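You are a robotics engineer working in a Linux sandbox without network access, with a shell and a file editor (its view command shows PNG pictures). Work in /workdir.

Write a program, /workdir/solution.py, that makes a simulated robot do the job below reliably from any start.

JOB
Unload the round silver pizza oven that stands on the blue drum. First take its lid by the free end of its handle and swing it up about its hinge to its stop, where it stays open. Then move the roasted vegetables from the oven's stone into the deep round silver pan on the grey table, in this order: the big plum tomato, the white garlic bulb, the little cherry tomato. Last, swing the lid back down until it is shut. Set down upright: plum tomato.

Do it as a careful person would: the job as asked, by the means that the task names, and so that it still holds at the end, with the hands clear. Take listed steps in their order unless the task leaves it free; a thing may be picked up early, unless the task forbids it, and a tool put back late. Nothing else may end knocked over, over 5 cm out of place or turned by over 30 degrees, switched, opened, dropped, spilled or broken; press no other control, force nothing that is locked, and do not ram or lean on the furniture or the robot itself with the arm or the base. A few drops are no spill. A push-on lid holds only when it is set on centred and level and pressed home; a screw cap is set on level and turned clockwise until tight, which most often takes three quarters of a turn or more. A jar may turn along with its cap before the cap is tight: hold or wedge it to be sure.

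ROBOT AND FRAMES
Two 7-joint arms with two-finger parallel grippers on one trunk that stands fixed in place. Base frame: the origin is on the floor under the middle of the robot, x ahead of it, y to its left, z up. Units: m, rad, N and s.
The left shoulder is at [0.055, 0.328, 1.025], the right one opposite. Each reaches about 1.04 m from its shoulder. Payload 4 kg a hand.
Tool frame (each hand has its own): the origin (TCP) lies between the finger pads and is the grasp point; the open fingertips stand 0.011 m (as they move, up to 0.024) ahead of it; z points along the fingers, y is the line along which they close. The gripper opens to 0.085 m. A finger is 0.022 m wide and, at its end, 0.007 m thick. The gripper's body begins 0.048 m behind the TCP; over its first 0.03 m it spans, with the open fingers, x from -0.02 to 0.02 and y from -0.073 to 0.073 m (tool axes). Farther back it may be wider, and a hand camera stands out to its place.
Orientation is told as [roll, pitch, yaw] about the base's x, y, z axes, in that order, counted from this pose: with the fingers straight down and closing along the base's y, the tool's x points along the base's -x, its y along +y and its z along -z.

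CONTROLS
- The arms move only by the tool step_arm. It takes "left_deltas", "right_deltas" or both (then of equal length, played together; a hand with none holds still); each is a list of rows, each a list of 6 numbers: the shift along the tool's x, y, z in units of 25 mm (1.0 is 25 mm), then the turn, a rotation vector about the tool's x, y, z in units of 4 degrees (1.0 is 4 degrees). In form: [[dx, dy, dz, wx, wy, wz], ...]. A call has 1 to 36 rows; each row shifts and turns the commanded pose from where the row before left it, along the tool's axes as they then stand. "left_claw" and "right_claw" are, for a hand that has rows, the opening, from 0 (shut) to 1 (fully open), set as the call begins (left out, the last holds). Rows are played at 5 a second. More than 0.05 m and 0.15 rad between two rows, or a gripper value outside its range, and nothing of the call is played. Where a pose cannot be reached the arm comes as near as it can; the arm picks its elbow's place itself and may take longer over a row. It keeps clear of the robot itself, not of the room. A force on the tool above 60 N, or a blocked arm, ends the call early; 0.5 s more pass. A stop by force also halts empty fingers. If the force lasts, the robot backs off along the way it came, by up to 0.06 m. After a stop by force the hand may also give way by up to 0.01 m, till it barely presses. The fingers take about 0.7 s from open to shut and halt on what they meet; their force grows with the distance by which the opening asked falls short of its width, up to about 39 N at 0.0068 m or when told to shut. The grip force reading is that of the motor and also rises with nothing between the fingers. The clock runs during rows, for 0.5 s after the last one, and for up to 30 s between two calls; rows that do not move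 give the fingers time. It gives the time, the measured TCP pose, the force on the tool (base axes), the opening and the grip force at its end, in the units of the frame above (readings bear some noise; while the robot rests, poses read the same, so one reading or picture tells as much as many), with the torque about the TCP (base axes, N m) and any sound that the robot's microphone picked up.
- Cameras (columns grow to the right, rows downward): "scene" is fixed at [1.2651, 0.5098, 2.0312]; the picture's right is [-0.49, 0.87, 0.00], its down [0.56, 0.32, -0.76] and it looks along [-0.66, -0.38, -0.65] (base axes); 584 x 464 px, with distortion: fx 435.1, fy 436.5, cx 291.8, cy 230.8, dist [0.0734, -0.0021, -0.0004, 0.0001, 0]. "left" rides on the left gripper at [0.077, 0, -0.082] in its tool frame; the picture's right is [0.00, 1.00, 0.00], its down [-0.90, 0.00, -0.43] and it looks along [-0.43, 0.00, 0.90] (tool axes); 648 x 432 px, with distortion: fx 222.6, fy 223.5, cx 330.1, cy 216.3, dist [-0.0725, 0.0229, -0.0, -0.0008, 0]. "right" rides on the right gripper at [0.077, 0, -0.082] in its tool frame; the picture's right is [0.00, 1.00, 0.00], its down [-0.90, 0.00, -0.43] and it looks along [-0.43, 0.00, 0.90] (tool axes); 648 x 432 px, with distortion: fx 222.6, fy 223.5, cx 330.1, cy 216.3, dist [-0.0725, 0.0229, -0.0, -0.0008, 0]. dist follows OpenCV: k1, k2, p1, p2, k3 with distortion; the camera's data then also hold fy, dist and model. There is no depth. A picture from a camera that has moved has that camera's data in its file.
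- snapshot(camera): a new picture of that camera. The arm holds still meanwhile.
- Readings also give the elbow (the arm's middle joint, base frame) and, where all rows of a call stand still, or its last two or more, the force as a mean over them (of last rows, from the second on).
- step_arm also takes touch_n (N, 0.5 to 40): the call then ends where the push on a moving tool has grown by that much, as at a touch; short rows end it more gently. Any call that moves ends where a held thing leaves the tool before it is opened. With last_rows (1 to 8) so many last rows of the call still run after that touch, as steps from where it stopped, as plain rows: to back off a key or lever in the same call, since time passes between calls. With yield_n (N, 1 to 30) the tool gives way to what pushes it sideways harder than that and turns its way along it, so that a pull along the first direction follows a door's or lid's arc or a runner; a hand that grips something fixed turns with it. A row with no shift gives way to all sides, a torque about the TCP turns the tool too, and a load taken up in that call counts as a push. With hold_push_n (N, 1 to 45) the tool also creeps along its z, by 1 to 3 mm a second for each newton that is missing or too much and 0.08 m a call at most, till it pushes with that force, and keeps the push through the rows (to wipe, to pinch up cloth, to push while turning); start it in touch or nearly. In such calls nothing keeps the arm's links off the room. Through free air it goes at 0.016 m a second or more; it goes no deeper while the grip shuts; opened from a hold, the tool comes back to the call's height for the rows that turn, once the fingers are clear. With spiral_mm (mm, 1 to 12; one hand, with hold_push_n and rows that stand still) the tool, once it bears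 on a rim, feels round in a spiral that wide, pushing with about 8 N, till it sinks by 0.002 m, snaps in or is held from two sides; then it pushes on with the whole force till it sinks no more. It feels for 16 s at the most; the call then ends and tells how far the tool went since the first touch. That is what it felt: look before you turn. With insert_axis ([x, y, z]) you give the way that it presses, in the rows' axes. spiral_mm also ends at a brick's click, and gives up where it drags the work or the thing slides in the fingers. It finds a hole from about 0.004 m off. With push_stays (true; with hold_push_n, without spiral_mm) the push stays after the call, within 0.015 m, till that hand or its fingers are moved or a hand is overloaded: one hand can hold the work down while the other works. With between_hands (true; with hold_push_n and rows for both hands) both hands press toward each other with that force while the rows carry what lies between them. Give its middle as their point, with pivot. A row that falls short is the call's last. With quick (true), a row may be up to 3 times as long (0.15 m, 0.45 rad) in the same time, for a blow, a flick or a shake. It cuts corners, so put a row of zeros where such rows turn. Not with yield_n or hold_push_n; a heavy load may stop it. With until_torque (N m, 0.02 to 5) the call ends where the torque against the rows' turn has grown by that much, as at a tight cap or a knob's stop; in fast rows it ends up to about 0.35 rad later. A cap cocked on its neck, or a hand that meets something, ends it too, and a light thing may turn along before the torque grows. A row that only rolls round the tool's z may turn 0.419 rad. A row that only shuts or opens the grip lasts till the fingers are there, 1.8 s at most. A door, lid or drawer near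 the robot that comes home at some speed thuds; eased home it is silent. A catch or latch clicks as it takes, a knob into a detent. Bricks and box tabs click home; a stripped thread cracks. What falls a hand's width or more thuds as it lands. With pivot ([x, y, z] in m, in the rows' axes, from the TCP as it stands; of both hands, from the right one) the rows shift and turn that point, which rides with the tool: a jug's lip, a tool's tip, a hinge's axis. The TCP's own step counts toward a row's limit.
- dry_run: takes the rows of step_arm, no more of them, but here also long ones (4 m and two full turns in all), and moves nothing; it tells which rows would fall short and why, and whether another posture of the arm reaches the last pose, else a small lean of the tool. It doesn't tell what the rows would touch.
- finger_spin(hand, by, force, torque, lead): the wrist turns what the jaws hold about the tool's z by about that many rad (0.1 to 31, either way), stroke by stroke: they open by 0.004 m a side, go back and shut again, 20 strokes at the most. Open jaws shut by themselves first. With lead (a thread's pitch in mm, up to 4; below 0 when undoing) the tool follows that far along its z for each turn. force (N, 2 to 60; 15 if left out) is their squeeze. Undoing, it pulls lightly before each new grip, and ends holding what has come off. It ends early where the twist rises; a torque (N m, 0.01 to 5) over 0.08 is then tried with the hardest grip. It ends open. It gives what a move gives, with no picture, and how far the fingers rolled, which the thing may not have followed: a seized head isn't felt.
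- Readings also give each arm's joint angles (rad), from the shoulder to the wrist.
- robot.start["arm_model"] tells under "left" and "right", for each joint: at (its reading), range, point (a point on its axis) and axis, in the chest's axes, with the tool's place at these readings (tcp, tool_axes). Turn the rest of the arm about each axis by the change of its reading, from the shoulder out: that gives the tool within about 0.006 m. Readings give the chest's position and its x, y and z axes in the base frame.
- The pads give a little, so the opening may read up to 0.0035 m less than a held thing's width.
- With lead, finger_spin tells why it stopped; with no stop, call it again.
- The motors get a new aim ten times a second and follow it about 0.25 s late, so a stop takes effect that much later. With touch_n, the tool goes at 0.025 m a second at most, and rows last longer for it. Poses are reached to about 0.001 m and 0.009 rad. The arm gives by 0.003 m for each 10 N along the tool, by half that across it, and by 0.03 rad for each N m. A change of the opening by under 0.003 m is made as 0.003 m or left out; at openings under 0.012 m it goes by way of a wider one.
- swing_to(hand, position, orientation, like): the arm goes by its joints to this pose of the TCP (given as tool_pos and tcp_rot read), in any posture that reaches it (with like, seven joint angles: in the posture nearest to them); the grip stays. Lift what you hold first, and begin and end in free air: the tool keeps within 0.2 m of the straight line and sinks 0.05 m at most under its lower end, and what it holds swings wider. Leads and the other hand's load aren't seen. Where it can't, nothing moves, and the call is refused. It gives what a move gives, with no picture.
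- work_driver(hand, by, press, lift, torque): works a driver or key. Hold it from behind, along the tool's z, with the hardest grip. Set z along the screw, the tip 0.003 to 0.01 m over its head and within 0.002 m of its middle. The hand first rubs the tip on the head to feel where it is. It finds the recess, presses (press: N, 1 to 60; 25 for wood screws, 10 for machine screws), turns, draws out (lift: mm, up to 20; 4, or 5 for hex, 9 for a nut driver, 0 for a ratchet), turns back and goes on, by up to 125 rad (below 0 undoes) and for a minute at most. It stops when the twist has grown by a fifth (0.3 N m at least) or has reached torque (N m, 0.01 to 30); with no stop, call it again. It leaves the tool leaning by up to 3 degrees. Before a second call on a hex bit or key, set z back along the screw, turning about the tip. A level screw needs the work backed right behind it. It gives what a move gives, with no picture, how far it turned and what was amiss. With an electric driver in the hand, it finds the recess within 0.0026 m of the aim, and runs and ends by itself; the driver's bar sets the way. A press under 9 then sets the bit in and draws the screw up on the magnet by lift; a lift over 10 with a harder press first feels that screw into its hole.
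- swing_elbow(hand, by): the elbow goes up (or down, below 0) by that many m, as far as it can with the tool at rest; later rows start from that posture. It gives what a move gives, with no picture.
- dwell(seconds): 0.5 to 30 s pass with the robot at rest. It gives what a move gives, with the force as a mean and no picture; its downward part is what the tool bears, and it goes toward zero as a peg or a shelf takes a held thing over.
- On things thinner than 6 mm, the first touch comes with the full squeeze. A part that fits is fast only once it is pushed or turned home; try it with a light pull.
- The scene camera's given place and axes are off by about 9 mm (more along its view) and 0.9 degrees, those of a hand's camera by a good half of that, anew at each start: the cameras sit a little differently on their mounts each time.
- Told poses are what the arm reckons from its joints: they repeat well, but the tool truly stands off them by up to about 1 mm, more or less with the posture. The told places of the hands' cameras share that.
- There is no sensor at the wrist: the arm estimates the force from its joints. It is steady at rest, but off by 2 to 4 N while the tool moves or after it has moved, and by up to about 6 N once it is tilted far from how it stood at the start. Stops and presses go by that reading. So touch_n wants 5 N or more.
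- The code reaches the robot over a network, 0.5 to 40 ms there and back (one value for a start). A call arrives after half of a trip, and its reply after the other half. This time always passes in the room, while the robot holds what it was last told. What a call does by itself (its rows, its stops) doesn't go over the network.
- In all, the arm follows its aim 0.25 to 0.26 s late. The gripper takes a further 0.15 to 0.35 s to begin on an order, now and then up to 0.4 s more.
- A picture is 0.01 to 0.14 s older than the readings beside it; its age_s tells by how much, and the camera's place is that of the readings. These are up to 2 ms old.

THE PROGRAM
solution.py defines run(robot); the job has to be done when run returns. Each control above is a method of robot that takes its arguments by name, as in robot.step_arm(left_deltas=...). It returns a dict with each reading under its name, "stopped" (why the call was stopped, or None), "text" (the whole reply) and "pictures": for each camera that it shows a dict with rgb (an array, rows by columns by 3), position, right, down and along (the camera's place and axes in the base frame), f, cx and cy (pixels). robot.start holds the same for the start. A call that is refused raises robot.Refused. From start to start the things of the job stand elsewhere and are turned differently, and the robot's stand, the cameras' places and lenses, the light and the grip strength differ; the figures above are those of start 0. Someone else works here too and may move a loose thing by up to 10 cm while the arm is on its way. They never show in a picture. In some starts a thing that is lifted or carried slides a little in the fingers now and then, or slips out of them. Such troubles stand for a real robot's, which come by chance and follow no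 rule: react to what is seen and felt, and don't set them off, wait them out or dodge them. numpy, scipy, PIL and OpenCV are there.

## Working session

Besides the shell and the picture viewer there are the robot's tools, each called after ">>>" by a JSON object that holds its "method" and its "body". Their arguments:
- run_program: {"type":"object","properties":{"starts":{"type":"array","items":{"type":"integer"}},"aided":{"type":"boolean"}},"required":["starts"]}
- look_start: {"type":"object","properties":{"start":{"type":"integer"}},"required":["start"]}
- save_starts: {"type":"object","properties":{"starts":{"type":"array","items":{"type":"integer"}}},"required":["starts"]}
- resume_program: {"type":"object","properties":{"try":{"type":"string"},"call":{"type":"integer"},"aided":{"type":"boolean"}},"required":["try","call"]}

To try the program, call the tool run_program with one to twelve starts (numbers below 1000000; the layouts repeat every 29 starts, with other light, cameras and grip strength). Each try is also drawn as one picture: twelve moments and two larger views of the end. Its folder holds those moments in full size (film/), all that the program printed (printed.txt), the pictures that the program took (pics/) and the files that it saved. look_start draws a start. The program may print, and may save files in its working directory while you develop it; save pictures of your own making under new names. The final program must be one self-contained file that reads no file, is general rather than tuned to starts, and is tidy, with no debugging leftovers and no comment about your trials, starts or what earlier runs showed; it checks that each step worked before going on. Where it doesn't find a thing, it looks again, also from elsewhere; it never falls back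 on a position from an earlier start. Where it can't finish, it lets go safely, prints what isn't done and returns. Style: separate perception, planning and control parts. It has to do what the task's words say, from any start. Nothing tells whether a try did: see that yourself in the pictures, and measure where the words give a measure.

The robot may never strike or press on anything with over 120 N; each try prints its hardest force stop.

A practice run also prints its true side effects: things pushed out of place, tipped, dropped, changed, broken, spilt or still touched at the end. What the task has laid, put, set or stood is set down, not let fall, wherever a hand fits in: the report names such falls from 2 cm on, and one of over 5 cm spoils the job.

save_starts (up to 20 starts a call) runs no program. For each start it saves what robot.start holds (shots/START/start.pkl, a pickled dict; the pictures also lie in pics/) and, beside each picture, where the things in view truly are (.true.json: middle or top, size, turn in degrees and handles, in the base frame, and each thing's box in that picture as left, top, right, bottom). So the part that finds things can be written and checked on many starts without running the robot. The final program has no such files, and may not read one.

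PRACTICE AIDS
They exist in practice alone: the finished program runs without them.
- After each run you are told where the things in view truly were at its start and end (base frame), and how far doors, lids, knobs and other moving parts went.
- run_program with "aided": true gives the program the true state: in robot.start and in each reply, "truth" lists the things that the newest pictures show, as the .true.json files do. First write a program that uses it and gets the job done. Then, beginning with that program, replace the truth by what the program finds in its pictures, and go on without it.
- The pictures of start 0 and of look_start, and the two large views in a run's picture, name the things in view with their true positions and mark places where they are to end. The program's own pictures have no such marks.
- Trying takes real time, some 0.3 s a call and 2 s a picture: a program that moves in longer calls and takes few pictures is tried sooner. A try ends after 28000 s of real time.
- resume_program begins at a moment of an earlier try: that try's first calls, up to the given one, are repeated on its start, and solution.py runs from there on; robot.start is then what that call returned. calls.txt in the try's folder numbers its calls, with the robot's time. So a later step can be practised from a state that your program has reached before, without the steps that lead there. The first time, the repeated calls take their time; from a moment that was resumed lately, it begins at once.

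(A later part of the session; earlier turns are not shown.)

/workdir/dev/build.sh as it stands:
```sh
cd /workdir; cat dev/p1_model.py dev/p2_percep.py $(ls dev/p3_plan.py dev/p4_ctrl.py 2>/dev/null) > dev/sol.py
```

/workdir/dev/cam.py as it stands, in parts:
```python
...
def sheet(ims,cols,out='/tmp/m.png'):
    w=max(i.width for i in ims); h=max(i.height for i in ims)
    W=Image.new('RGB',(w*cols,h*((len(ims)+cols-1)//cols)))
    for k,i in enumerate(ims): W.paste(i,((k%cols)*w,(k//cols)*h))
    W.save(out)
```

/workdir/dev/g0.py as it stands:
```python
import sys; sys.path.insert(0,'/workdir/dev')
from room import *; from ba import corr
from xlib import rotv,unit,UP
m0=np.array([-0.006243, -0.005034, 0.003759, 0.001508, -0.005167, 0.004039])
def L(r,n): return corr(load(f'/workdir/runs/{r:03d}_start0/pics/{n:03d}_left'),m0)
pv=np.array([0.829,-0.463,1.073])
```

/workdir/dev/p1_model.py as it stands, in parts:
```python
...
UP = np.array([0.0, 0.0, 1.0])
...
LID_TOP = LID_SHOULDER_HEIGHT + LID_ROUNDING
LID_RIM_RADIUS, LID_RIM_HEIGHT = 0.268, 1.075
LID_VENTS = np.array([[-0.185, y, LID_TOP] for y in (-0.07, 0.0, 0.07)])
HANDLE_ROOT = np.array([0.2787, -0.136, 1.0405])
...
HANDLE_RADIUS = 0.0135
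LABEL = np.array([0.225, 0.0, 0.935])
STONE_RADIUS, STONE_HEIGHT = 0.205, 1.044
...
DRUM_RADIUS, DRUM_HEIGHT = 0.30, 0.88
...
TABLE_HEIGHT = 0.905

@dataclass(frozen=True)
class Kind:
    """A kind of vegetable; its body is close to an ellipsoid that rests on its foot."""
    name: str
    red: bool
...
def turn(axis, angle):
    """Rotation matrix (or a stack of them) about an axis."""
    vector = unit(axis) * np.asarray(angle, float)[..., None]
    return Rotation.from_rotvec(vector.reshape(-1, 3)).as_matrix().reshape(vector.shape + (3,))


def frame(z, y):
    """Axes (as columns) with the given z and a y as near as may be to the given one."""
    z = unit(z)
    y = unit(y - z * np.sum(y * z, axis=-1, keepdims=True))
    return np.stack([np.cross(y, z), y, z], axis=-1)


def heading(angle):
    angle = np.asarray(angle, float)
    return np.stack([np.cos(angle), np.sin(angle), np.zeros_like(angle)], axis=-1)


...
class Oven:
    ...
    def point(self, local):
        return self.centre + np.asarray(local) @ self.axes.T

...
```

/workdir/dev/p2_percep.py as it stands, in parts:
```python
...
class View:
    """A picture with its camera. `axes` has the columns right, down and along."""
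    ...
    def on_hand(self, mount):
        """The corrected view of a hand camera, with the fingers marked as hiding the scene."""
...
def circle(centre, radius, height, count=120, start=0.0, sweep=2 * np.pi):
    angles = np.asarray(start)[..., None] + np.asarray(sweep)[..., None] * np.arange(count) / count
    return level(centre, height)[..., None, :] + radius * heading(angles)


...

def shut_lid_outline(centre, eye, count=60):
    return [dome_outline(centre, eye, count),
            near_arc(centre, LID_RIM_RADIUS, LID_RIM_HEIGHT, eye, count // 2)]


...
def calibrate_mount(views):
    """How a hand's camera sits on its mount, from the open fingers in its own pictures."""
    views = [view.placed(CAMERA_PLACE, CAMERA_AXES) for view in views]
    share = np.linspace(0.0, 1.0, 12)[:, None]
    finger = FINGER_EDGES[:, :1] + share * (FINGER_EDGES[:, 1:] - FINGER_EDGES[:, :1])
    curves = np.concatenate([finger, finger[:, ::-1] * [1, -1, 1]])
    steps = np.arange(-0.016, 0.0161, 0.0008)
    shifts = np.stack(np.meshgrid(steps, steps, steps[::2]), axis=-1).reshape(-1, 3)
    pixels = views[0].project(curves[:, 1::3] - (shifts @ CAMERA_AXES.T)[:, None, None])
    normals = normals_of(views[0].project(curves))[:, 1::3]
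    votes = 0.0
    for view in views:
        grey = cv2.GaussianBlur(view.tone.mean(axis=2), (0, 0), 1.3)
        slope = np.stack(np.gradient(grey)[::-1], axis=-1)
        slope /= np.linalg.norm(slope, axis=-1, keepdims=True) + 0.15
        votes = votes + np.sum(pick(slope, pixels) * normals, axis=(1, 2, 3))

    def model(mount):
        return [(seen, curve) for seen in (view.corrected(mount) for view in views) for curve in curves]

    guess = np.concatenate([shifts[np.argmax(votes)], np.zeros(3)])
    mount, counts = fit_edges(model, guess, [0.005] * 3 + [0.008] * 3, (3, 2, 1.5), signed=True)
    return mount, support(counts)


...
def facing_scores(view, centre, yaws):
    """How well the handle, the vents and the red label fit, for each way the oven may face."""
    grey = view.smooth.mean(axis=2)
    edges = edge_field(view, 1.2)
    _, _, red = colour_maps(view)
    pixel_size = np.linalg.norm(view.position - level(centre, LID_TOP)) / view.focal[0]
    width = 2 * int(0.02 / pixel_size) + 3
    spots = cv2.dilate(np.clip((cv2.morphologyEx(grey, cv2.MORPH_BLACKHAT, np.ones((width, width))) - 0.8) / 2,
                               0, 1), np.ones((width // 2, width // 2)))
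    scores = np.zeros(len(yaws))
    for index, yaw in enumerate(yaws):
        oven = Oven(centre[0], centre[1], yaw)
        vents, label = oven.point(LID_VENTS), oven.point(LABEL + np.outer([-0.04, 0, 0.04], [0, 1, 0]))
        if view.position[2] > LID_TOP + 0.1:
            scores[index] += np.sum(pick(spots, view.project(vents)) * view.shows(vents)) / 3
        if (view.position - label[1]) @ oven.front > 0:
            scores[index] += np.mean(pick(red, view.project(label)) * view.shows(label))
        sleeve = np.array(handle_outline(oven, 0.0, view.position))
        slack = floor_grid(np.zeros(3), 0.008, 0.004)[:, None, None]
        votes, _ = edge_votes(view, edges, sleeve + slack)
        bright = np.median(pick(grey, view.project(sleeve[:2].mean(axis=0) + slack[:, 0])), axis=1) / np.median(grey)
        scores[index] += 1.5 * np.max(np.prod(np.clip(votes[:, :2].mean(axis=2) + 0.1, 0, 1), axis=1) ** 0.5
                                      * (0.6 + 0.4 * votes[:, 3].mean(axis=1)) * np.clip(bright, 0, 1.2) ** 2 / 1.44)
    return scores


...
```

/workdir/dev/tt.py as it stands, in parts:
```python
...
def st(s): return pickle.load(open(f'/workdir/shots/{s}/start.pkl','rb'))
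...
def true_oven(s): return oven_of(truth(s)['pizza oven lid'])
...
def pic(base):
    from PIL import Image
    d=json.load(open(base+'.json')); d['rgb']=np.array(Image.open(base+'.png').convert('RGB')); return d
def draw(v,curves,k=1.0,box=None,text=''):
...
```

View /tmp/m.png

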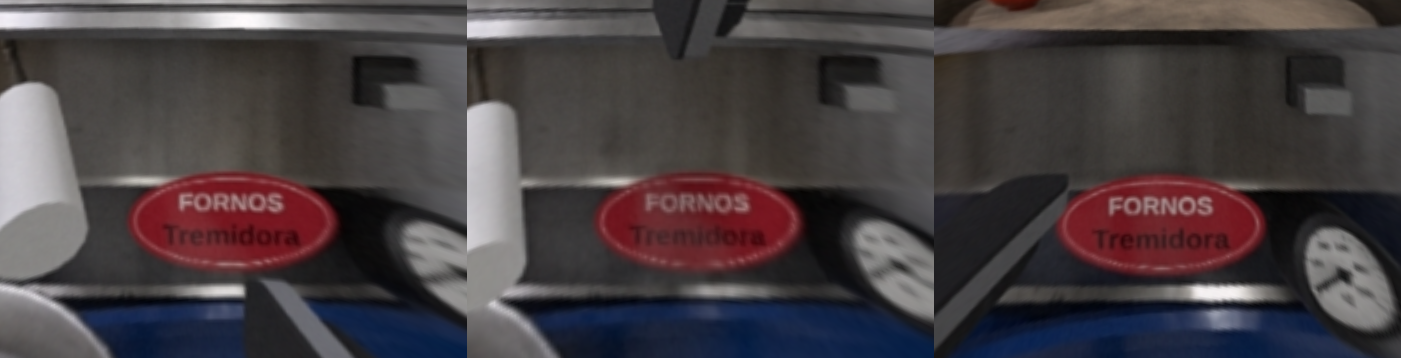

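```bash
cd /workdir; python3 - <<'E'
import re
s=open('dev/p1_model.py').read()
s=s.replace("LID_VENTS = np.array([[-0.185, y, LID_TOP] for y in (-0.07, 0.0, 0.07)])","LID_VENTS = np.array([[-0.112, -0.115, LID_TOP], [-0.150, -0.048, LID_TOP], [-0.167, 0.027, LID_TOP]])")
s=s.replace("LABEL = np.array([0.225, 0.0, 0.935])","BODY_RADIUS = 0.226\nLABEL_HEIGHT, LABEL_HALF_HEIGHT, LABEL_HALF_ANGLE = 0.935, 0.034, 0.312")
s=s.replace('''

@dataclass(frozen=True)
class Kind:''','''
# The furniture round the oven as keep-out shapes, in a frame that has the oven's origin and
# runs along the walls. Boxes are (low corner, high corner), posts are (x, y, radius, top).
ROOM_TURN = np.radians(-127.0)
ROOM_BOXES = np.array([
    [[-0.17, 0.27, 0.0], [0.35, 1.10, TABLE_HEIGHT]],    # grey table
    [[-0.11, 0.67, 0.0], [0.19, 1.09, 1.24]],            # slicer
    [[0.35, -0.50, 0.0], [0.62, 1.60, 1.05]],            # counter
    [[0.36, 0.21, 0.0], [0.62, 1.60, 1.10]],             # flat things on the counter
    [[0.48, 0.56, 0.0], [0.58, 0.83, 1.12]],             # roll of bags
    [[0.36, 0.95, 0.0], [0.62, 1.60, 1.25]],             # tub and crate
    [[-3.0, -1.00, 0.0], [3.0, -0.43, 3.0]],             # wall
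    [[0.35, -0.50, 0.0], [0.55, -0.41, 3.0]],            # post in the wall
    [[-3.0, -0.50, 0.0], [-1.05, 0.35, 1.45]],           # bench along the wall
])
ROOM_POSTS = np.array([
    [0.468, -0.147, 0.095, 1.29], [0.435, 0.130, 0.05, 1.315],      # tub, stacked jars
    [0.515, 0.300, 0.05, 1.305], [0.510, 0.245, 0.025, 1.28],       # thermos and its handle
    [0.451, 0.386, 0.04, 1.16], [0.0, 0.0, DRUM_RADIUS, DRUM_HEIGHT],   # tin, drum
])

# The robot's own trunk, in the base frame.
TRUNK_BOXES = np.array([
    [[-0.12, -0.44, 0.0], [0.15, 0.44, 0.88]],           # plate under the arms
    [[-0.08, -0.04, 0.0], [0.0, 0.04, 1.50]],            # mast
    [[-0.11, -0.09, 1.46], [0.05, 0.09, 1.60]],          # head
])


@dataclass(frozen=True)
class Kind:''')
open('dev/p1_model.py','w').write(s)
s=open('dev/p2_percep.py').read()
s=s.replace("shifts = np.stack(np.meshgrid(steps, steps, steps[::2]), axis=-1)","shifts = np.stack(np.meshgrid(steps, steps, 1.5 * steps[::2]), axis=-1)")
s=s.replace("def shut_lid_outline(",'''def label_outline(oven, scale=1.0):
    around = np.linspace(0.0, 2 * np.pi, 60)
    rise = LABEL_HEIGHT + scale * LABEL_HALF_HEIGHT * np.sin(around)
    return oven.point(BODY_RADIUS * heading(scale * LABEL_HALF_ANGLE * np.cos(around)) + np.outer(rise, UP))


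def shut_lid_outline(''')
s=s.replace("vents, label = oven.point(LID_VENTS), oven.point(LABEL + np.outer([-0.04, 0, 0.04], [0, 1, 0]))","vents, label = oven.point(LID_VENTS), label_outline(oven, 0.75)")
s=s.replace("if (view.position - label[1]) @ oven.front > 0:","if (view.position - centre) @ oven.front > BODY_RADIUS:")
open('dev/p2_percep.py','w').write(s)
E
sh dev/build.sh; cat > dev/t.py <<'E'
from tt import *
from room import box as bx
from g0 import m0
def wire(o):
    R=o.axes@turn(UP,ROOM_TURN); B=ROOM_BOXES.copy(); B[:,:,0]=np.clip(B[:,:,0],-1.6,1.2); B[:,1,2]=np.minimum(B[:,1,2],2.0)
    cols=['lime','yellow','cyan','blue','blue','blue','magenta','red','orange']
    return [(bx(*b)@R.T+o.centre,c) for b,c in zip(B,cols)]+[(circle(np.array([p[0],p[1],0]),p[2],p[3],30)@R.T+o.centre,'white') for p in ROOM_POSTS]+[(bx(*b),'pink') for b in TRUNK_BOXES]
ims=[]
for r,n in ((5,44),(3,4),(5,34)):
    v=View(pic(f'runs/00{r}_start0/pics/{n:03d}_left'),.085).on_hand(m0); ims.append(draw(v,wire(true_oven(0)),1.1))
for s in (18,90,0): ims.append(draw(View(st(s)['pictures']['scene']),wire(true_oven(s)),1.2))
sheet(ims,3)
E
python3 dev/t.py
```

```text
(no output)
```

View /tmp/m.png

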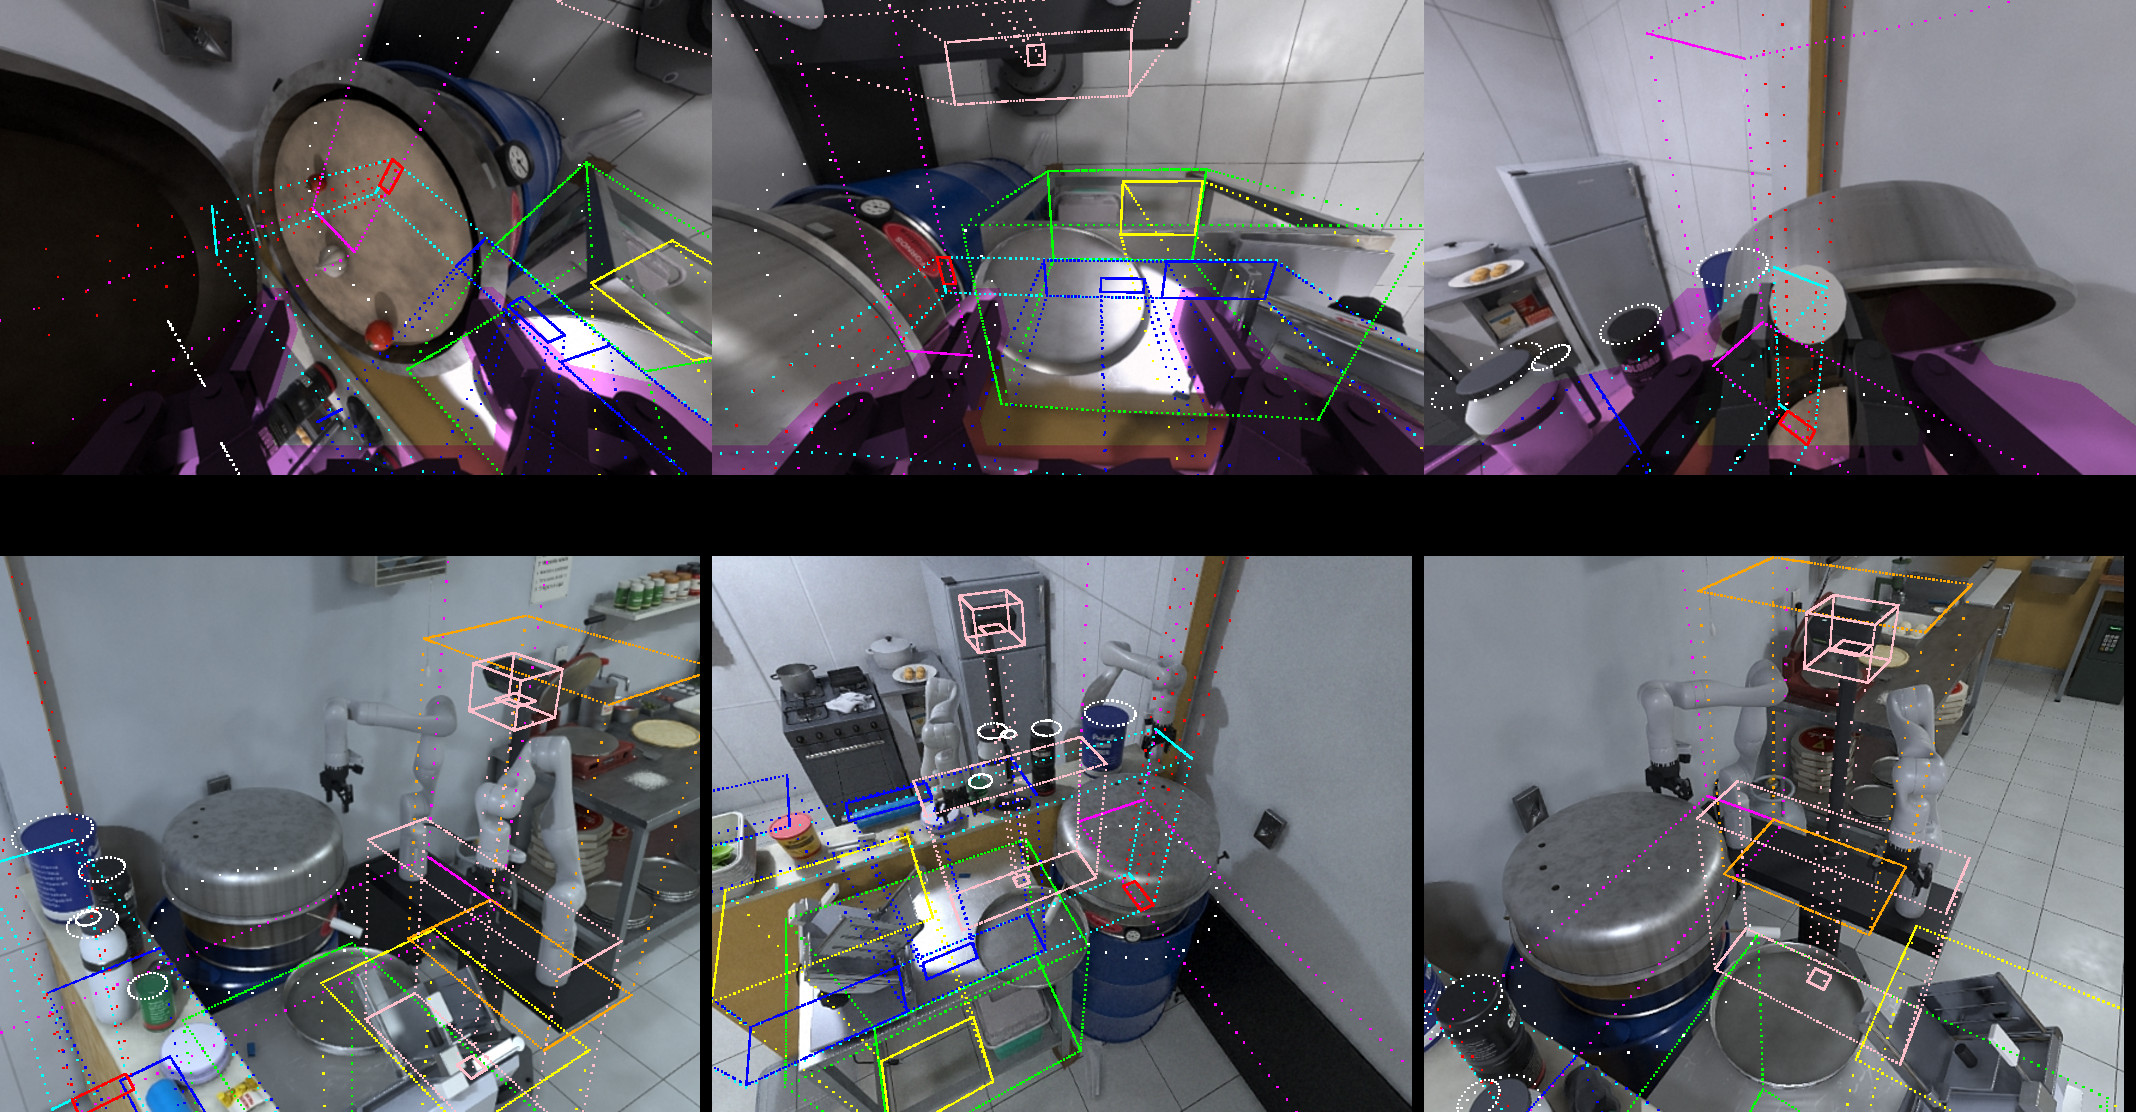

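```bash
cd /workdir; ls; ls dev; cat dev/build.sh; cat dev/p1_model.py
```

```text
dev
pics
runs
shots
solution.py
start0
tab.py
ba.py
build.sh
cam.py
e1.py
e2.py
e3.py
efit.py
g0.py
kin.py
mont.py
p1_model.py
p2_percep.py
plan0.py
room.py
sol.py
t.py
t2.py
tt.py
xlib.py
cd /workdir; cat dev/p1_model.py dev/p2_percep.py $(ls dev/p3_plan.py dev/p4_ctrl.py 2>/dev/null) > dev/sol.py
"""Unload the pizza oven: open its lid, move three vegetables to the pan, shut the lid.

The file has four parts: the shapes of the things, perception, planning and control.
Lengths are in metres and angles in radians; poses are in the robot's base frame.
"""
import copy
from dataclasses import dataclass, field

import cv2
import numpy as np
from scipy.optimize import least_squares
from scipy.spatial.transform import Rotation

# ======================================================================================
# Shapes of the things
# ======================================================================================

UP = np.array([0.0, 0.0, 1.0])

# The oven, in its own frame: origin on the floor under its axis, x to its front, z up.
HINGE = np.array([-0.269, 0.0, 1.073])
LID_STOP = np.radians(58.0)
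LID_RADIUS, LID_FOOT = 0.252, 1.089
LID_SHOULDER_RADIUS, LID_SHOULDER_HEIGHT, LID_ROUNDING = 0.206, 1.173, 0.046
LID_TOP = LID_SHOULDER_HEIGHT + LID_ROUNDING
LID_RIM_RADIUS, LID_RIM_HEIGHT = 0.268, 1.075
LID_VENTS = np.array([[-0.112, -0.115, LID_TOP], [-0.150, -0.048, LID_TOP], [-0.167, 0.027, LID_TOP]])
HANDLE_ROOT = np.array([0.2787, -0.136, 1.0405])
HANDLE_END = np.array([0.3604, -0.136, 1.020])
HANDLE_RADIUS = 0.0135
BODY_RADIUS = 0.226
LABEL_HEIGHT, LABEL_HALF_HEIGHT, LABEL_HALF_ANGLE = 0.935, 0.034, 0.312
STONE_RADIUS, STONE_HEIGHT = 0.205, 1.044
FLANGE_INNER, FLANGE_OUTER, FLANGE_HEIGHT = 0.221, 0.246, 1.068
DRUM_RADIUS, DRUM_HEIGHT = 0.30, 0.88

PAN_RADIUS, PAN_RIM_HEIGHT, PAN_FLOOR = 0.178, 0.936, 0.908
TABLE_HEIGHT = 0.905

# The furniture round the oven as keep-out shapes, in a frame that has the oven's origin and
# runs along the walls. Boxes are (low corner, high corner), posts are (x, y, radius, top).
ROOM_TURN = np.radians(-127.0)
ROOM_BOXES = np.array([
    [[-0.17, 0.27, 0.0], [0.35, 1.10, TABLE_HEIGHT]],    # grey table
    [[-0.11, 0.67, 0.0], [0.19, 1.09, 1.24]],            # slicer
    [[0.35, -0.50, 0.0], [0.62, 1.60, 1.05]],            # counter
    [[0.36, 0.21, 0.0], [0.62, 1.60, 1.10]],             # flat things on the counter
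    [[0.48, 0.56, 0.0], [0.58, 0.83, 1.12]],             # roll of bags
    [[0.36, 0.95, 0.0], [0.62, 1.60, 1.25]],             # tub and crate
    [[-3.0, -1.00, 0.0], [3.0, -0.43, 3.0]],             # wall
    [[0.35, -0.50, 0.0], [0.55, -0.41, 3.0]],            # post in the wall
    [[-3.0, -0.50, 0.0], [-1.05, 0.35, 1.45]],           # bench along the wall
])
ROOM_POSTS = np.array([
    [0.468, -0.147, 0.095, 1.29], [0.435, 0.130, 0.05, 1.315],      # tub, stacked jars
    [0.515, 0.300, 0.05, 1.305], [0.510, 0.245, 0.025, 1.28],       # thermos and its handle
    [0.451, 0.386, 0.04, 1.16], [0.0, 0.0, DRUM_RADIUS, DRUM_HEIGHT],   # tin, drum
])

# The robot's own trunk, in the base frame.
TRUNK_BOXES = np.array([
    [[-0.12, -0.44, 0.0], [0.15, 0.44, 0.88]],           # plate under the arms
    [[-0.08, -0.04, 0.0], [0.0, 0.04, 1.50]],            # mast
    [[-0.11, -0.09, 1.46], [0.05, 0.09, 1.60]],          # head
])


@dataclass(frozen=True)
class Kind:
    """A kind of vegetable; its body is close to an ellipsoid that rests on its foot."""
    name: str
    red: bool
    radius: float
    waist: float        # height of the widest part above the foot
    height: float       # with the stem
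    upright: bool = False


PLUM = Kind("plum tomato", True, 0.0245, 0.024, 0.053, upright=True)
GARLIC = Kind("garlic bulb", False, 0.028, 0.017, 0.051)
CHERRY = Kind("cherry tomato", True, 0.015, 0.0135, 0.033)
VEGETABLES = (PLUM, GARLIC, CHERRY)


def unit(v):
    v = np.asarray(v, float)
    return v / np.maximum(np.linalg.norm(v, axis=-1, keepdims=True), 1e-12)


def turn(axis, angle):
    """Rotation matrix (or a stack of them) about an axis."""
    vector = unit(axis) * np.asarray(angle, float)[..., None]
    return Rotation.from_rotvec(vector.reshape(-1, 3)).as_matrix().reshape(vector.shape + (3,))


def frame(z, y):
    """Axes (as columns) with the given z and a y as near as may be to the given one."""
    z = unit(z)
    y = unit(y - z * np.sum(y * z, axis=-1, keepdims=True))
    return np.stack([np.cross(y, z), y, z], axis=-1)


def heading(angle):
    angle = np.asarray(angle, float)
    return np.stack([np.cos(angle), np.sin(angle), np.zeros_like(angle)], axis=-1)


def level(point, height):
    """The point(s) moved to a height."""
    point = np.asarray(point, float)
    return np.concatenate([point[..., :2], np.full(point.shape[:-1] + (1,), height)], axis=-1)


def flat_distance(a, b):
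    return np.linalg.norm(np.asarray(a)[..., :2] - np.asarray(b)[..., :2], axis=-1)


class Oven:
    """Where the oven stands and which way it faces."""

    def __init__(self, x, y, yaw):
        self.place = np.array([x, y, yaw], float)
        self.centre = np.array([x, y, 0.0])
        self.axes = turn(UP, yaw)
        self.front = self.axes[:, 0]
        self.hinge_axis = -self.axes[:, 1]
        self.hinge = self.point(HINGE)

    def point(self, local):
        return self.centre + np.asarray(local) @ self.axes.T

    def swung(self, points, angle):
        """Where points of the shut lid go when it is raised by the angle."""
        return self.hinge + (points - self.hinge) @ turn(self.hinge_axis, angle).T

    def lid_point(self, local, angle):
        return self.swung(self.point(local), angle)

    def lid_angle(self, point, local):
        """The lid's angle that brings its point `local` nearest to `point`."""
        now, shut = point - self.hinge, local - HINGE
        return np.arctan2(now[2], now @ self.front) - np.arctan2(shut[2], shut[0])
```

```bash
cd /workdir; cat dev/p2_percep.py
```

```text
# ======================================================================================
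# Perception
# ======================================================================================

# The hand camera as designed, and straight edges of one open finger (mm), in the tool frame.
# Walking along an edge, the picture is brighter on the right.
CAMERA_PLACE = np.array([0.077, 0.0, -0.082])
CAMERA_AXES = frame([-0.4305, 0.0, 0.9026], np.array([-1.0, 0.0, 0.0]))
FINGER_EDGES = 0.001 * np.array([
    [-10.8, 42.6, 7.3, -10.8, 42.4, -25.2], [7.2, 42.3, 9.4, -6.1, 42.5, 10.1],
    [11.7, 43.5, -26.6, 11.3, 43.7, 5.7], [11.5, 48.7, -4.9, 11.5, 48.7, -26.4],
    [9.1, 44.9, 9.0, 9.2, 42.7, 9.0], [7.3, 55.6, -24.1, 7.0, 55.9, -4.2],
    [10.9, 47.9, -27.4, 10.9, 44.4, -27.2], [9.0, 64.2, -35.0, 8.8, 58.7, -32.8],
    [12.0, 72.3, -50.8, 13.7, 71.8, -41.3], [11.1, 73.6, -37.5, 11.2, 71.5, -35.6],
    [11.0, 14.6, -49.6, 11.0, 8.7, -49.5]]).reshape(-1, 2, 3)
FINGER_OUTLINE = 0.001 * np.array([
    [13, 41, 12], [13, 52, 12], [9, 60, -4], [9, 62, -25], [13, 78, -34], [13, 78, -58],
    [-12, 22, -58], [-12, 40, -30], [-12, 40, 12]])
FULL_GAP = 0.085


class View:
    """A picture with its camera. `axes` has the columns right, down and along."""

    def __init__(self, picture, gap=None):
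        self.rgb = np.asarray(picture["rgb"])
        self.size = np.array(self.rgb.shape[1::-1])
        self.position = np.array(picture["position"], float)
        self.axes = Rotation.from_matrix(
            np.column_stack([picture[k] for k in ("right", "down", "along")])).as_matrix()
        self.focal = np.array([picture["f"], picture.get("fy", picture["f"])])
        self.middle = np.array([picture["cx"], picture["cy"]])
        self.distortion = np.array(picture.get("dist", np.zeros(5)), float)
        self.gap = gap
        self.tone = np.sqrt(self.rgb.astype(np.float32) + 4.0)
        self.smooth = cv2.GaussianBlur(self.tone, (0, 0), 0.8)
        self.hidden = np.zeros(self.rgb.shape[:2], np.uint8)

    def placed(self, position, axes):
        other = copy.copy(self)
        other.position, other.axes = position, axes
        return other

    def corrected(self, mount):
        """The view with its camera shifted and turned by `mount`, in the camera's own axes."""
        return self.placed(self.position + self.axes @ mount[:3],
                           self.axes @ Rotation.from_rotvec(mount[3:]).as_matrix())

    def on_hand(self, mount):
        """The corrected view of a hand camera, with the fingers marked as hiding the scene."""
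        view = self.corrected(mount)
        view.hidden = np.zeros_like(self.hidden)
        inside = self.placed(CAMERA_PLACE, CAMERA_AXES).corrected(mount)
        closing = FULL_GAP - min(self.gap, FULL_GAP)
        drawn_in = np.array([0.0, -closing / 2, 0.013 * np.sqrt(closing / FULL_GAP)])
        for side in (1, -1):
            outline = inside.project((FINGER_OUTLINE + drawn_in) * [1, side, 1])
            cv2.fillPoly(view.hidden, [outline.round().astype(np.int32)], 1)
        view.hidden[int(inside.project(np.array([0.013, 0.0, -0.048]))[1]):] = 1
        return view

    def depth(self, points):
        return (points - self.position) @ self.axes[:, 2]

    def project(self, points):
        local = (points - self.position) @ self.axes
        flat = np.clip(local[..., :2] / np.maximum(local[..., 2:], 1e-3), -3.0, 3.0)
        x, y = flat[..., 0], flat[..., 1]
        r2 = x * x + y * y
        k1, k2, p1, p2, k3 = self.distortion
        gain = 1 + r2 * (k1 + r2 * (k2 + r2 * k3))
        bent = np.stack([x * gain + 2 * p1 * x * y + p2 * (r2 + 2 * x * x),
                         y * gain + 2 * p2 * x * y + p1 * (r2 + 2 * y * y)], axis=-1)
        return bent * self.focal + self.middle

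    def rays(self, pixels):
        pixels = np.asarray(pixels, float)
        flat = cv2.undistortPointsIter(
            ((pixels - self.middle) / self.focal).reshape(-1, 1, 2), np.eye(3), self.distortion,
            None, None, (cv2.TERM_CRITERIA_COUNT, 20, 0)).reshape(pixels.shape)
        return unit(flat @ self.axes[:, :2].T + self.axes[:, 2])

    def at_height(self, pixels, height):
        rays = self.rays(pixels)
        return self.position + rays * (height - self.position[2]) / rays[..., 2:]

    def shows(self, points, margin=3):
        pixels = self.project(points)
        inside = np.all((pixels > margin) & (pixels < self.size - 1 - margin), axis=-1)
        return inside & (self.depth(points) > 0.03) & (pick(self.hidden, pixels) == 0)


def pick(image, pixels):
    """The values of the nearest pixels."""
    columns = np.clip(pixels[..., 0] + 0.5, 0, image.shape[1] - 1).astype(int)
    rows = np.clip(pixels[..., 1] + 0.5, 0, image.shape[0] - 1).astype(int)
    return image[rows, columns]


def sample(image, pixels):
    """Interpolated values at a two-dimensional array of pixels."""
    return cv2.remap(image, pixels.astype(np.float32), None, cv2.INTER_LINEAR,
                     borderMode=cv2.BORDER_REPLICATE)


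def normals_of(pixels):
    """Unit normals, to the right of the way, of curves given as pixels along axis -2."""
    way = unit(np.gradient(pixels, axis=-2))
    return np.stack([-way[..., 1], way[..., 0]], axis=-1)


def edge_field(view, blur):
    """Per pixel, the edge's strength (0 to 1) times the cosine and sine of twice its angle."""
    tone = cv2.GaussianBlur(view.tone, (0, 0), blur)
    gx, gy = cv2.Scharr(tone, cv2.CV_32F, 1, 0) / 32, cv2.Scharr(tone, cv2.CV_32F, 0, 1) / 32
    double = np.stack([(gx * gx - gy * gy).sum(-1), (2 * gx * gy).sum(-1)], axis=-1)
    return double / (np.linalg.norm(double, axis=-1, keepdims=True) + (0.3 / blur) ** 2)


def edge_votes(view, edges, curves):
    """How well each point of the curves lies along an edge (-1 to 1), and which are in view."""
    pixels = view.project(curves)
    normal, edge = normals_of(pixels), pick(edges, pixels)
    vote = (edge[..., 0] * (normal[..., 0] ** 2 - normal[..., 1] ** 2)
            + edge[..., 1] * 2 * normal[..., 0] * normal[..., 1])
    shown = view.shows(curves)
    return np.where(vote > 0, vote ** 3, vote / 3) * shown, shown


def nearest_edges(view, pixels, normals, reach, signed):
    """For each pixel the offset along its normal to the likeliest edge, and that edge's contrast."""
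    offsets = np.arange(-reach - 1.0, reach + 1.01, 0.25)
    line = sample(view.smooth, pixels[:, None] + offsets[:, None] * normals[:, None])
    step = line[:, 6:] - line[:, :-6]
    contrast = step.sum(-1) / np.sqrt(3) if signed else np.linalg.norm(step, axis=-1)
    before, here, after = contrast[:, :-2], contrast[:, 1:-1], contrast[:, 2:]
    peak = here * ((here >= before) & (here > after))
    offsets = offsets[4:-4]
    best = np.argmax(np.minimum(peak, 2.0) * np.exp(-(offsets / reach) ** 2), axis=1)
    rows = np.arange(len(best))
    bend = np.minimum(before + after - 2 * here, -1e-6)[rows, best]
    return offsets[best] + 0.125 * (before - after)[rows, best] / bend, peak[rows, best]


def fit_edges(model, guess, spread, reaches, signed=False):
    """Adjust parameters until the model's curves lie on the pictures' edges.

    model(parameters) gives a list of (view, curve); `spread` is how far each parameter may be
    off its guess. Returns the parameters and, per curve, the counts (on an edge, in view).
    """
    guess, spread = np.asarray(guess, float), np.asarray(spread, float)
    best = guess.copy()
    for reach in reaches:
        matches, shown = [], []
        for view, curve in model(best):
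            pixels = view.project(curve)
            normals = normals_of(pixels)
            offset, contrast = nearest_edges(view, pixels, normals, reach, signed)
            shown.append(view.shows(curve))
            good = shown[-1] & (contrast > 0.25)
            matches.append((good, (pixels + offset[:, None] * normals)[good], normals[good]))

        def misses(parameters):
            return [np.sum((view.project(curve[good]) - edge) * normals, axis=1)
                    for (view, curve), (good, edge, normals) in zip(model(parameters), matches)]

        def residuals(parameters):
            miss = np.concatenate(misses(parameters)) / (reach / 4)
            return np.concatenate([np.sign(miss) * np.sqrt(np.log1p(miss ** 2)),
                                   (parameters - guess) / spread])

        best = least_squares(residuals, best, x_scale=spread, max_nfev=15).x
    return best, np.array([(np.sum(np.abs(miss) < 1.0), np.sum(seen))
                           for miss, seen in zip(misses(best), shown)])


def support(counts, least=1):
    """The share of the points in view that lie on an edge."""
    found, shown = counts.sum(axis=0)
    return found / max(shown, least)


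# ---- outlines of the things, as a camera at `eye` sees them ----

def circle(centre, radius, height, count=120, start=0.0, sweep=2 * np.pi):
    angles = np.asarray(start)[..., None] + np.asarray(sweep)[..., None] * np.arange(count) / count
    return level(centre, height)[..., None, :] + radius * heading(angles)


def near_arc(centre, radius, height, eye, count):
    """The part of a circle on an upright cylinder that faces the camera."""
    way = eye - centre
    half = 0.9 * np.arccos(np.clip(radius / flat_distance(eye, centre), 0.0, 0.9))
    return circle(centre, radius, height, count, np.arctan2(way[..., 1], way[..., 0]) - half, 2 * half)


def dome_outline(centre, eye, count):
    """Where the rounded shoulder of the shut lid stands against what is behind it."""
    way = eye - centre
    distance = np.maximum(flat_distance(eye, centre), 1e-3)[..., None]
    rise = eye[2] - LID_SHOULDER_HEIGHT
    side = np.arccos(np.minimum(LID_RADIUS / distance, 1.0))
    over = rise > LID_ROUNDING
    share = np.linspace(0.0, 1.0, count)
    around = side + share * (2 * np.pi - 2 * side) if over else (2 * share - 1) * side
    out = distance * np.cos(around) - LID_SHOULDER_RADIUS
    lean = np.arccos(np.minimum(LID_ROUNDING / np.hypot(out, rise), 1.0))
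    slope = np.arctan2(rise, out) + (-lean if over else lean)
    radial = heading(np.arctan2(way[..., 1], way[..., 0])[..., None] + around)
    return (level(centre, LID_SHOULDER_HEIGHT)[..., None, :]
            + (LID_SHOULDER_RADIUS + LID_ROUNDING * np.cos(slope))[..., None] * radial
            + LID_ROUNDING * np.sin(slope)[..., None] * UP)


def cylinder_outline(start, end, radius, eye, count=24):
    """The two sides and the two end rims of a cylinder."""
    axis = unit(end - start)
    off = eye - start - axis * ((eye - start) @ axis)
    towards = unit(off)
    across = np.cross(axis, towards)
    side = np.arccos(min(radius / max(np.linalg.norm(off), 1e-6), 1.0))
    curves = [np.linspace(start, end, count) + radius * (np.cos(side) * towards + sign * np.sin(side) * across)
              for sign in (1, -1)]
    for point, outward in ((start, -axis), (end, axis)):
        sweep = np.pi if (eye - point) @ outward > 0 else side
        angles = np.linspace(-sweep, sweep, count)[:, None] * 0.92
        curves.append(point + radius * (np.cos(angles) * towards + np.sin(angles) * across))
    return curves


def handle_outline(oven, angle, eye):
    return cylinder_outline(oven.lid_point(HANDLE_ROOT, angle), oven.lid_point(HANDLE_END, angle),
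                            HANDLE_RADIUS, eye)


def label_outline(oven, scale=1.0):
    around = np.linspace(0.0, 2 * np.pi, 60)
    rise = LABEL_HEIGHT + scale * LABEL_HALF_HEIGHT * np.sin(around)
    return oven.point(BODY_RADIUS * heading(scale * LABEL_HALF_ANGLE * np.cos(around)) + np.outer(rise, UP))


def shut_lid_outline(centre, eye, count=60):
    return [dome_outline(centre, eye, count),
            near_arc(centre, LID_RIM_RADIUS, LID_RIM_HEIGHT, eye, count // 2)]


# ---- the hand cameras ----

def calibrate_mount(views):
    """How a hand's camera sits on its mount, from the open fingers in its own pictures."""
    views = [view.placed(CAMERA_PLACE, CAMERA_AXES) for view in views]
    share = np.linspace(0.0, 1.0, 12)[:, None]
    finger = FINGER_EDGES[:, :1] + share * (FINGER_EDGES[:, 1:] - FINGER_EDGES[:, :1])
    curves = np.concatenate([finger, finger[:, ::-1] * [1, -1, 1]])
    steps = np.arange(-0.016, 0.0161, 0.0008)
    shifts = np.stack(np.meshgrid(steps, steps, 1.5 * steps[::2]), axis=-1).reshape(-1, 3)
    pixels = views[0].project(curves[:, 1::3] - (shifts @ CAMERA_AXES.T)[:, None, None])
    normals = normals_of(views[0].project(curves))[:, 1::3]
    votes = 0.0
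    for view in views:
        grey = cv2.GaussianBlur(view.tone.mean(axis=2), (0, 0), 1.3)
        slope = np.stack(np.gradient(grey)[::-1], axis=-1)
        slope /= np.linalg.norm(slope, axis=-1, keepdims=True) + 0.15
        votes = votes + np.sum(pick(slope, pixels) * normals, axis=(1, 2, 3))

    def model(mount):
        return [(seen, curve) for seen in (view.corrected(mount) for view in views) for curve in curves]

    guess = np.concatenate([shifts[np.argmax(votes)], np.zeros(3)])
    mount, counts = fit_edges(model, guess, [0.005] * 3 + [0.008] * 3, (3, 2, 1.5), signed=True)
    return mount, support(counts)


# ---- the oven ----

def colour_maps(view):
    """Per pixel, from 0 to 1: how far from grey, how blue and how red."""
    r, g, b = np.moveaxis(cv2.GaussianBlur(view.rgb, (0, 0), 1.2).astype(np.float32) + 6, -1, 0)
    most, least = np.maximum(np.maximum(r, g), b), np.minimum(np.minimum(r, g), b)
    return (np.clip(4 * (1 - least / most) - 1, 0, 1), np.clip(2 * np.log(b / r) - 0.6, 0, 1),
            np.clip(2.5 * np.log(r / np.maximum(g, b)) - 1, 0, 1))


def best_places(places, scores, apart, count):
    """The best-scoring places that lie apart from each other."""
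    scores, chosen = scores.copy(), []
    while len(chosen) < count and np.isfinite(scores.max()):
        index = np.argmax(scores)
        chosen.append((places[index], scores[index]))
        scores[flat_distance(places, places[index]) < apart] = -np.inf
    return chosen


def floor_grid(middle, reach, step):
    steps = np.arange(-reach, reach + step / 2, step)
    return level(middle, 0.0) + level(np.stack(np.meshgrid(steps, steps), axis=-1).reshape(-1, 2), 0.0)


def lid_scores(view, centres, blur):
    """How much the picture looks like the shut lid over the blue drum, for each centre."""
    edges = edge_field(view, blur)
    coloured, blue, _ = colour_maps(view)
    votes, shown = (np.concatenate(parts, axis=-1) for parts in zip(*(
        edge_votes(view, edges, curve) for curve in shut_lid_outline(centres, view.position))))
    top = np.concatenate([circle(centres, radius, LID_TOP, 12) for radius in (0.06, 0.12, 0.17)], axis=-2)
    rough = np.linalg.norm(edge_field(view, 3.0), axis=-1)
    drum = near_arc(centres, 0.285, 0.82, view.position, 12)

    def mean(image, points):
        seen = view.shows(points)
        return np.sum(pick(image, view.project(points)) * seen, axis=-1) / (seen.sum(axis=-1) + 4)

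    return (votes.sum(axis=-1) / (0.6 * shown.sum(axis=-1) + 0.4 * shown.shape[-1])
            - 0.5 * mean(coloured + 0.5 * rough, top) + 0.15 * mean(blue, drum))


def facing_scores(view, centre, yaws):
    """How well the handle, the vents and the red label fit, for each way the oven may face."""
    grey = view.smooth.mean(axis=2)
    edges = edge_field(view, 1.2)
    _, _, red = colour_maps(view)
    pixel_size = np.linalg.norm(view.position - level(centre, LID_TOP)) / view.focal[0]
    width = 2 * int(0.02 / pixel_size) + 3
    spots = cv2.dilate(np.clip((cv2.morphologyEx(grey, cv2.MORPH_BLACKHAT, np.ones((width, width))) - 0.8) / 2,
                               0, 1), np.ones((width // 2, width // 2)))
    scores = np.zeros(len(yaws))
    for index, yaw in enumerate(yaws):
        oven = Oven(centre[0], centre[1], yaw)
        vents, label = oven.point(LID_VENTS), label_outline(oven, 0.75)
        if view.position[2] > LID_TOP + 0.1:
            scores[index] += np.sum(pick(spots, view.project(vents)) * view.shows(vents)) / 3
        if (view.position - centre) @ oven.front > BODY_RADIUS:
            scores[index] += np.mean(pick(red, view.project(label)) * view.shows(label))
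        sleeve = np.array(handle_outline(oven, 0.0, view.position))
        slack = floor_grid(np.zeros(3), 0.008, 0.004)[:, None, None]
        votes, _ = edge_votes(view, edges, sleeve + slack)
        bright = np.median(pick(grey, view.project(sleeve[:2].mean(axis=0) + slack[:, 0])), axis=1) / np.median(grey)
        scores[index] += 1.5 * np.max(np.prod(np.clip(votes[:, :2].mean(axis=2) + 0.1, 0, 1), axis=1) ** 0.5
                                      * (0.6 + 0.4 * votes[:, 3].mean(axis=1)) * np.clip(bright, 0, 1.2) ** 2 / 1.44)
    return scores


def spot_oven(view):
    """Likely places of the shut oven in one picture, as (score, oven), the best first."""
    centres = floor_grid(np.array([0.3, 0.0, 0.0]), 1.2, 0.012)
    centres = centres[(flat_distance(centres, np.zeros(3)) > 0.45) & (flat_distance(centres, np.zeros(3)) < 1.4)]
    centres = centres[view.shows(level(centres, LID_TOP), margin=-150)]
    if not len(centres):
        return []
    yaws, found = np.radians(np.arange(0.0, 360.0, 1.5)), []
    for centre, _ in best_places(centres, lid_scores(view, centres, 2.0), 0.1, 3):
        near = floor_grid(centre, 0.015, 0.003)
        centre, score = best_places(near, lid_scores(view, near, 1.2), 0.0, 1)[0]
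        facing = facing_scores(view, centre, yaws)
        for way, fits in best_places(heading(yaws), facing, 0.3, 2):
            found.append((score + 0.3 * fits, Oven(centre[0], centre[1], np.arctan2(way[1], way[0]))))
    return sorted(found, key=lambda entry: -entry[0])
```

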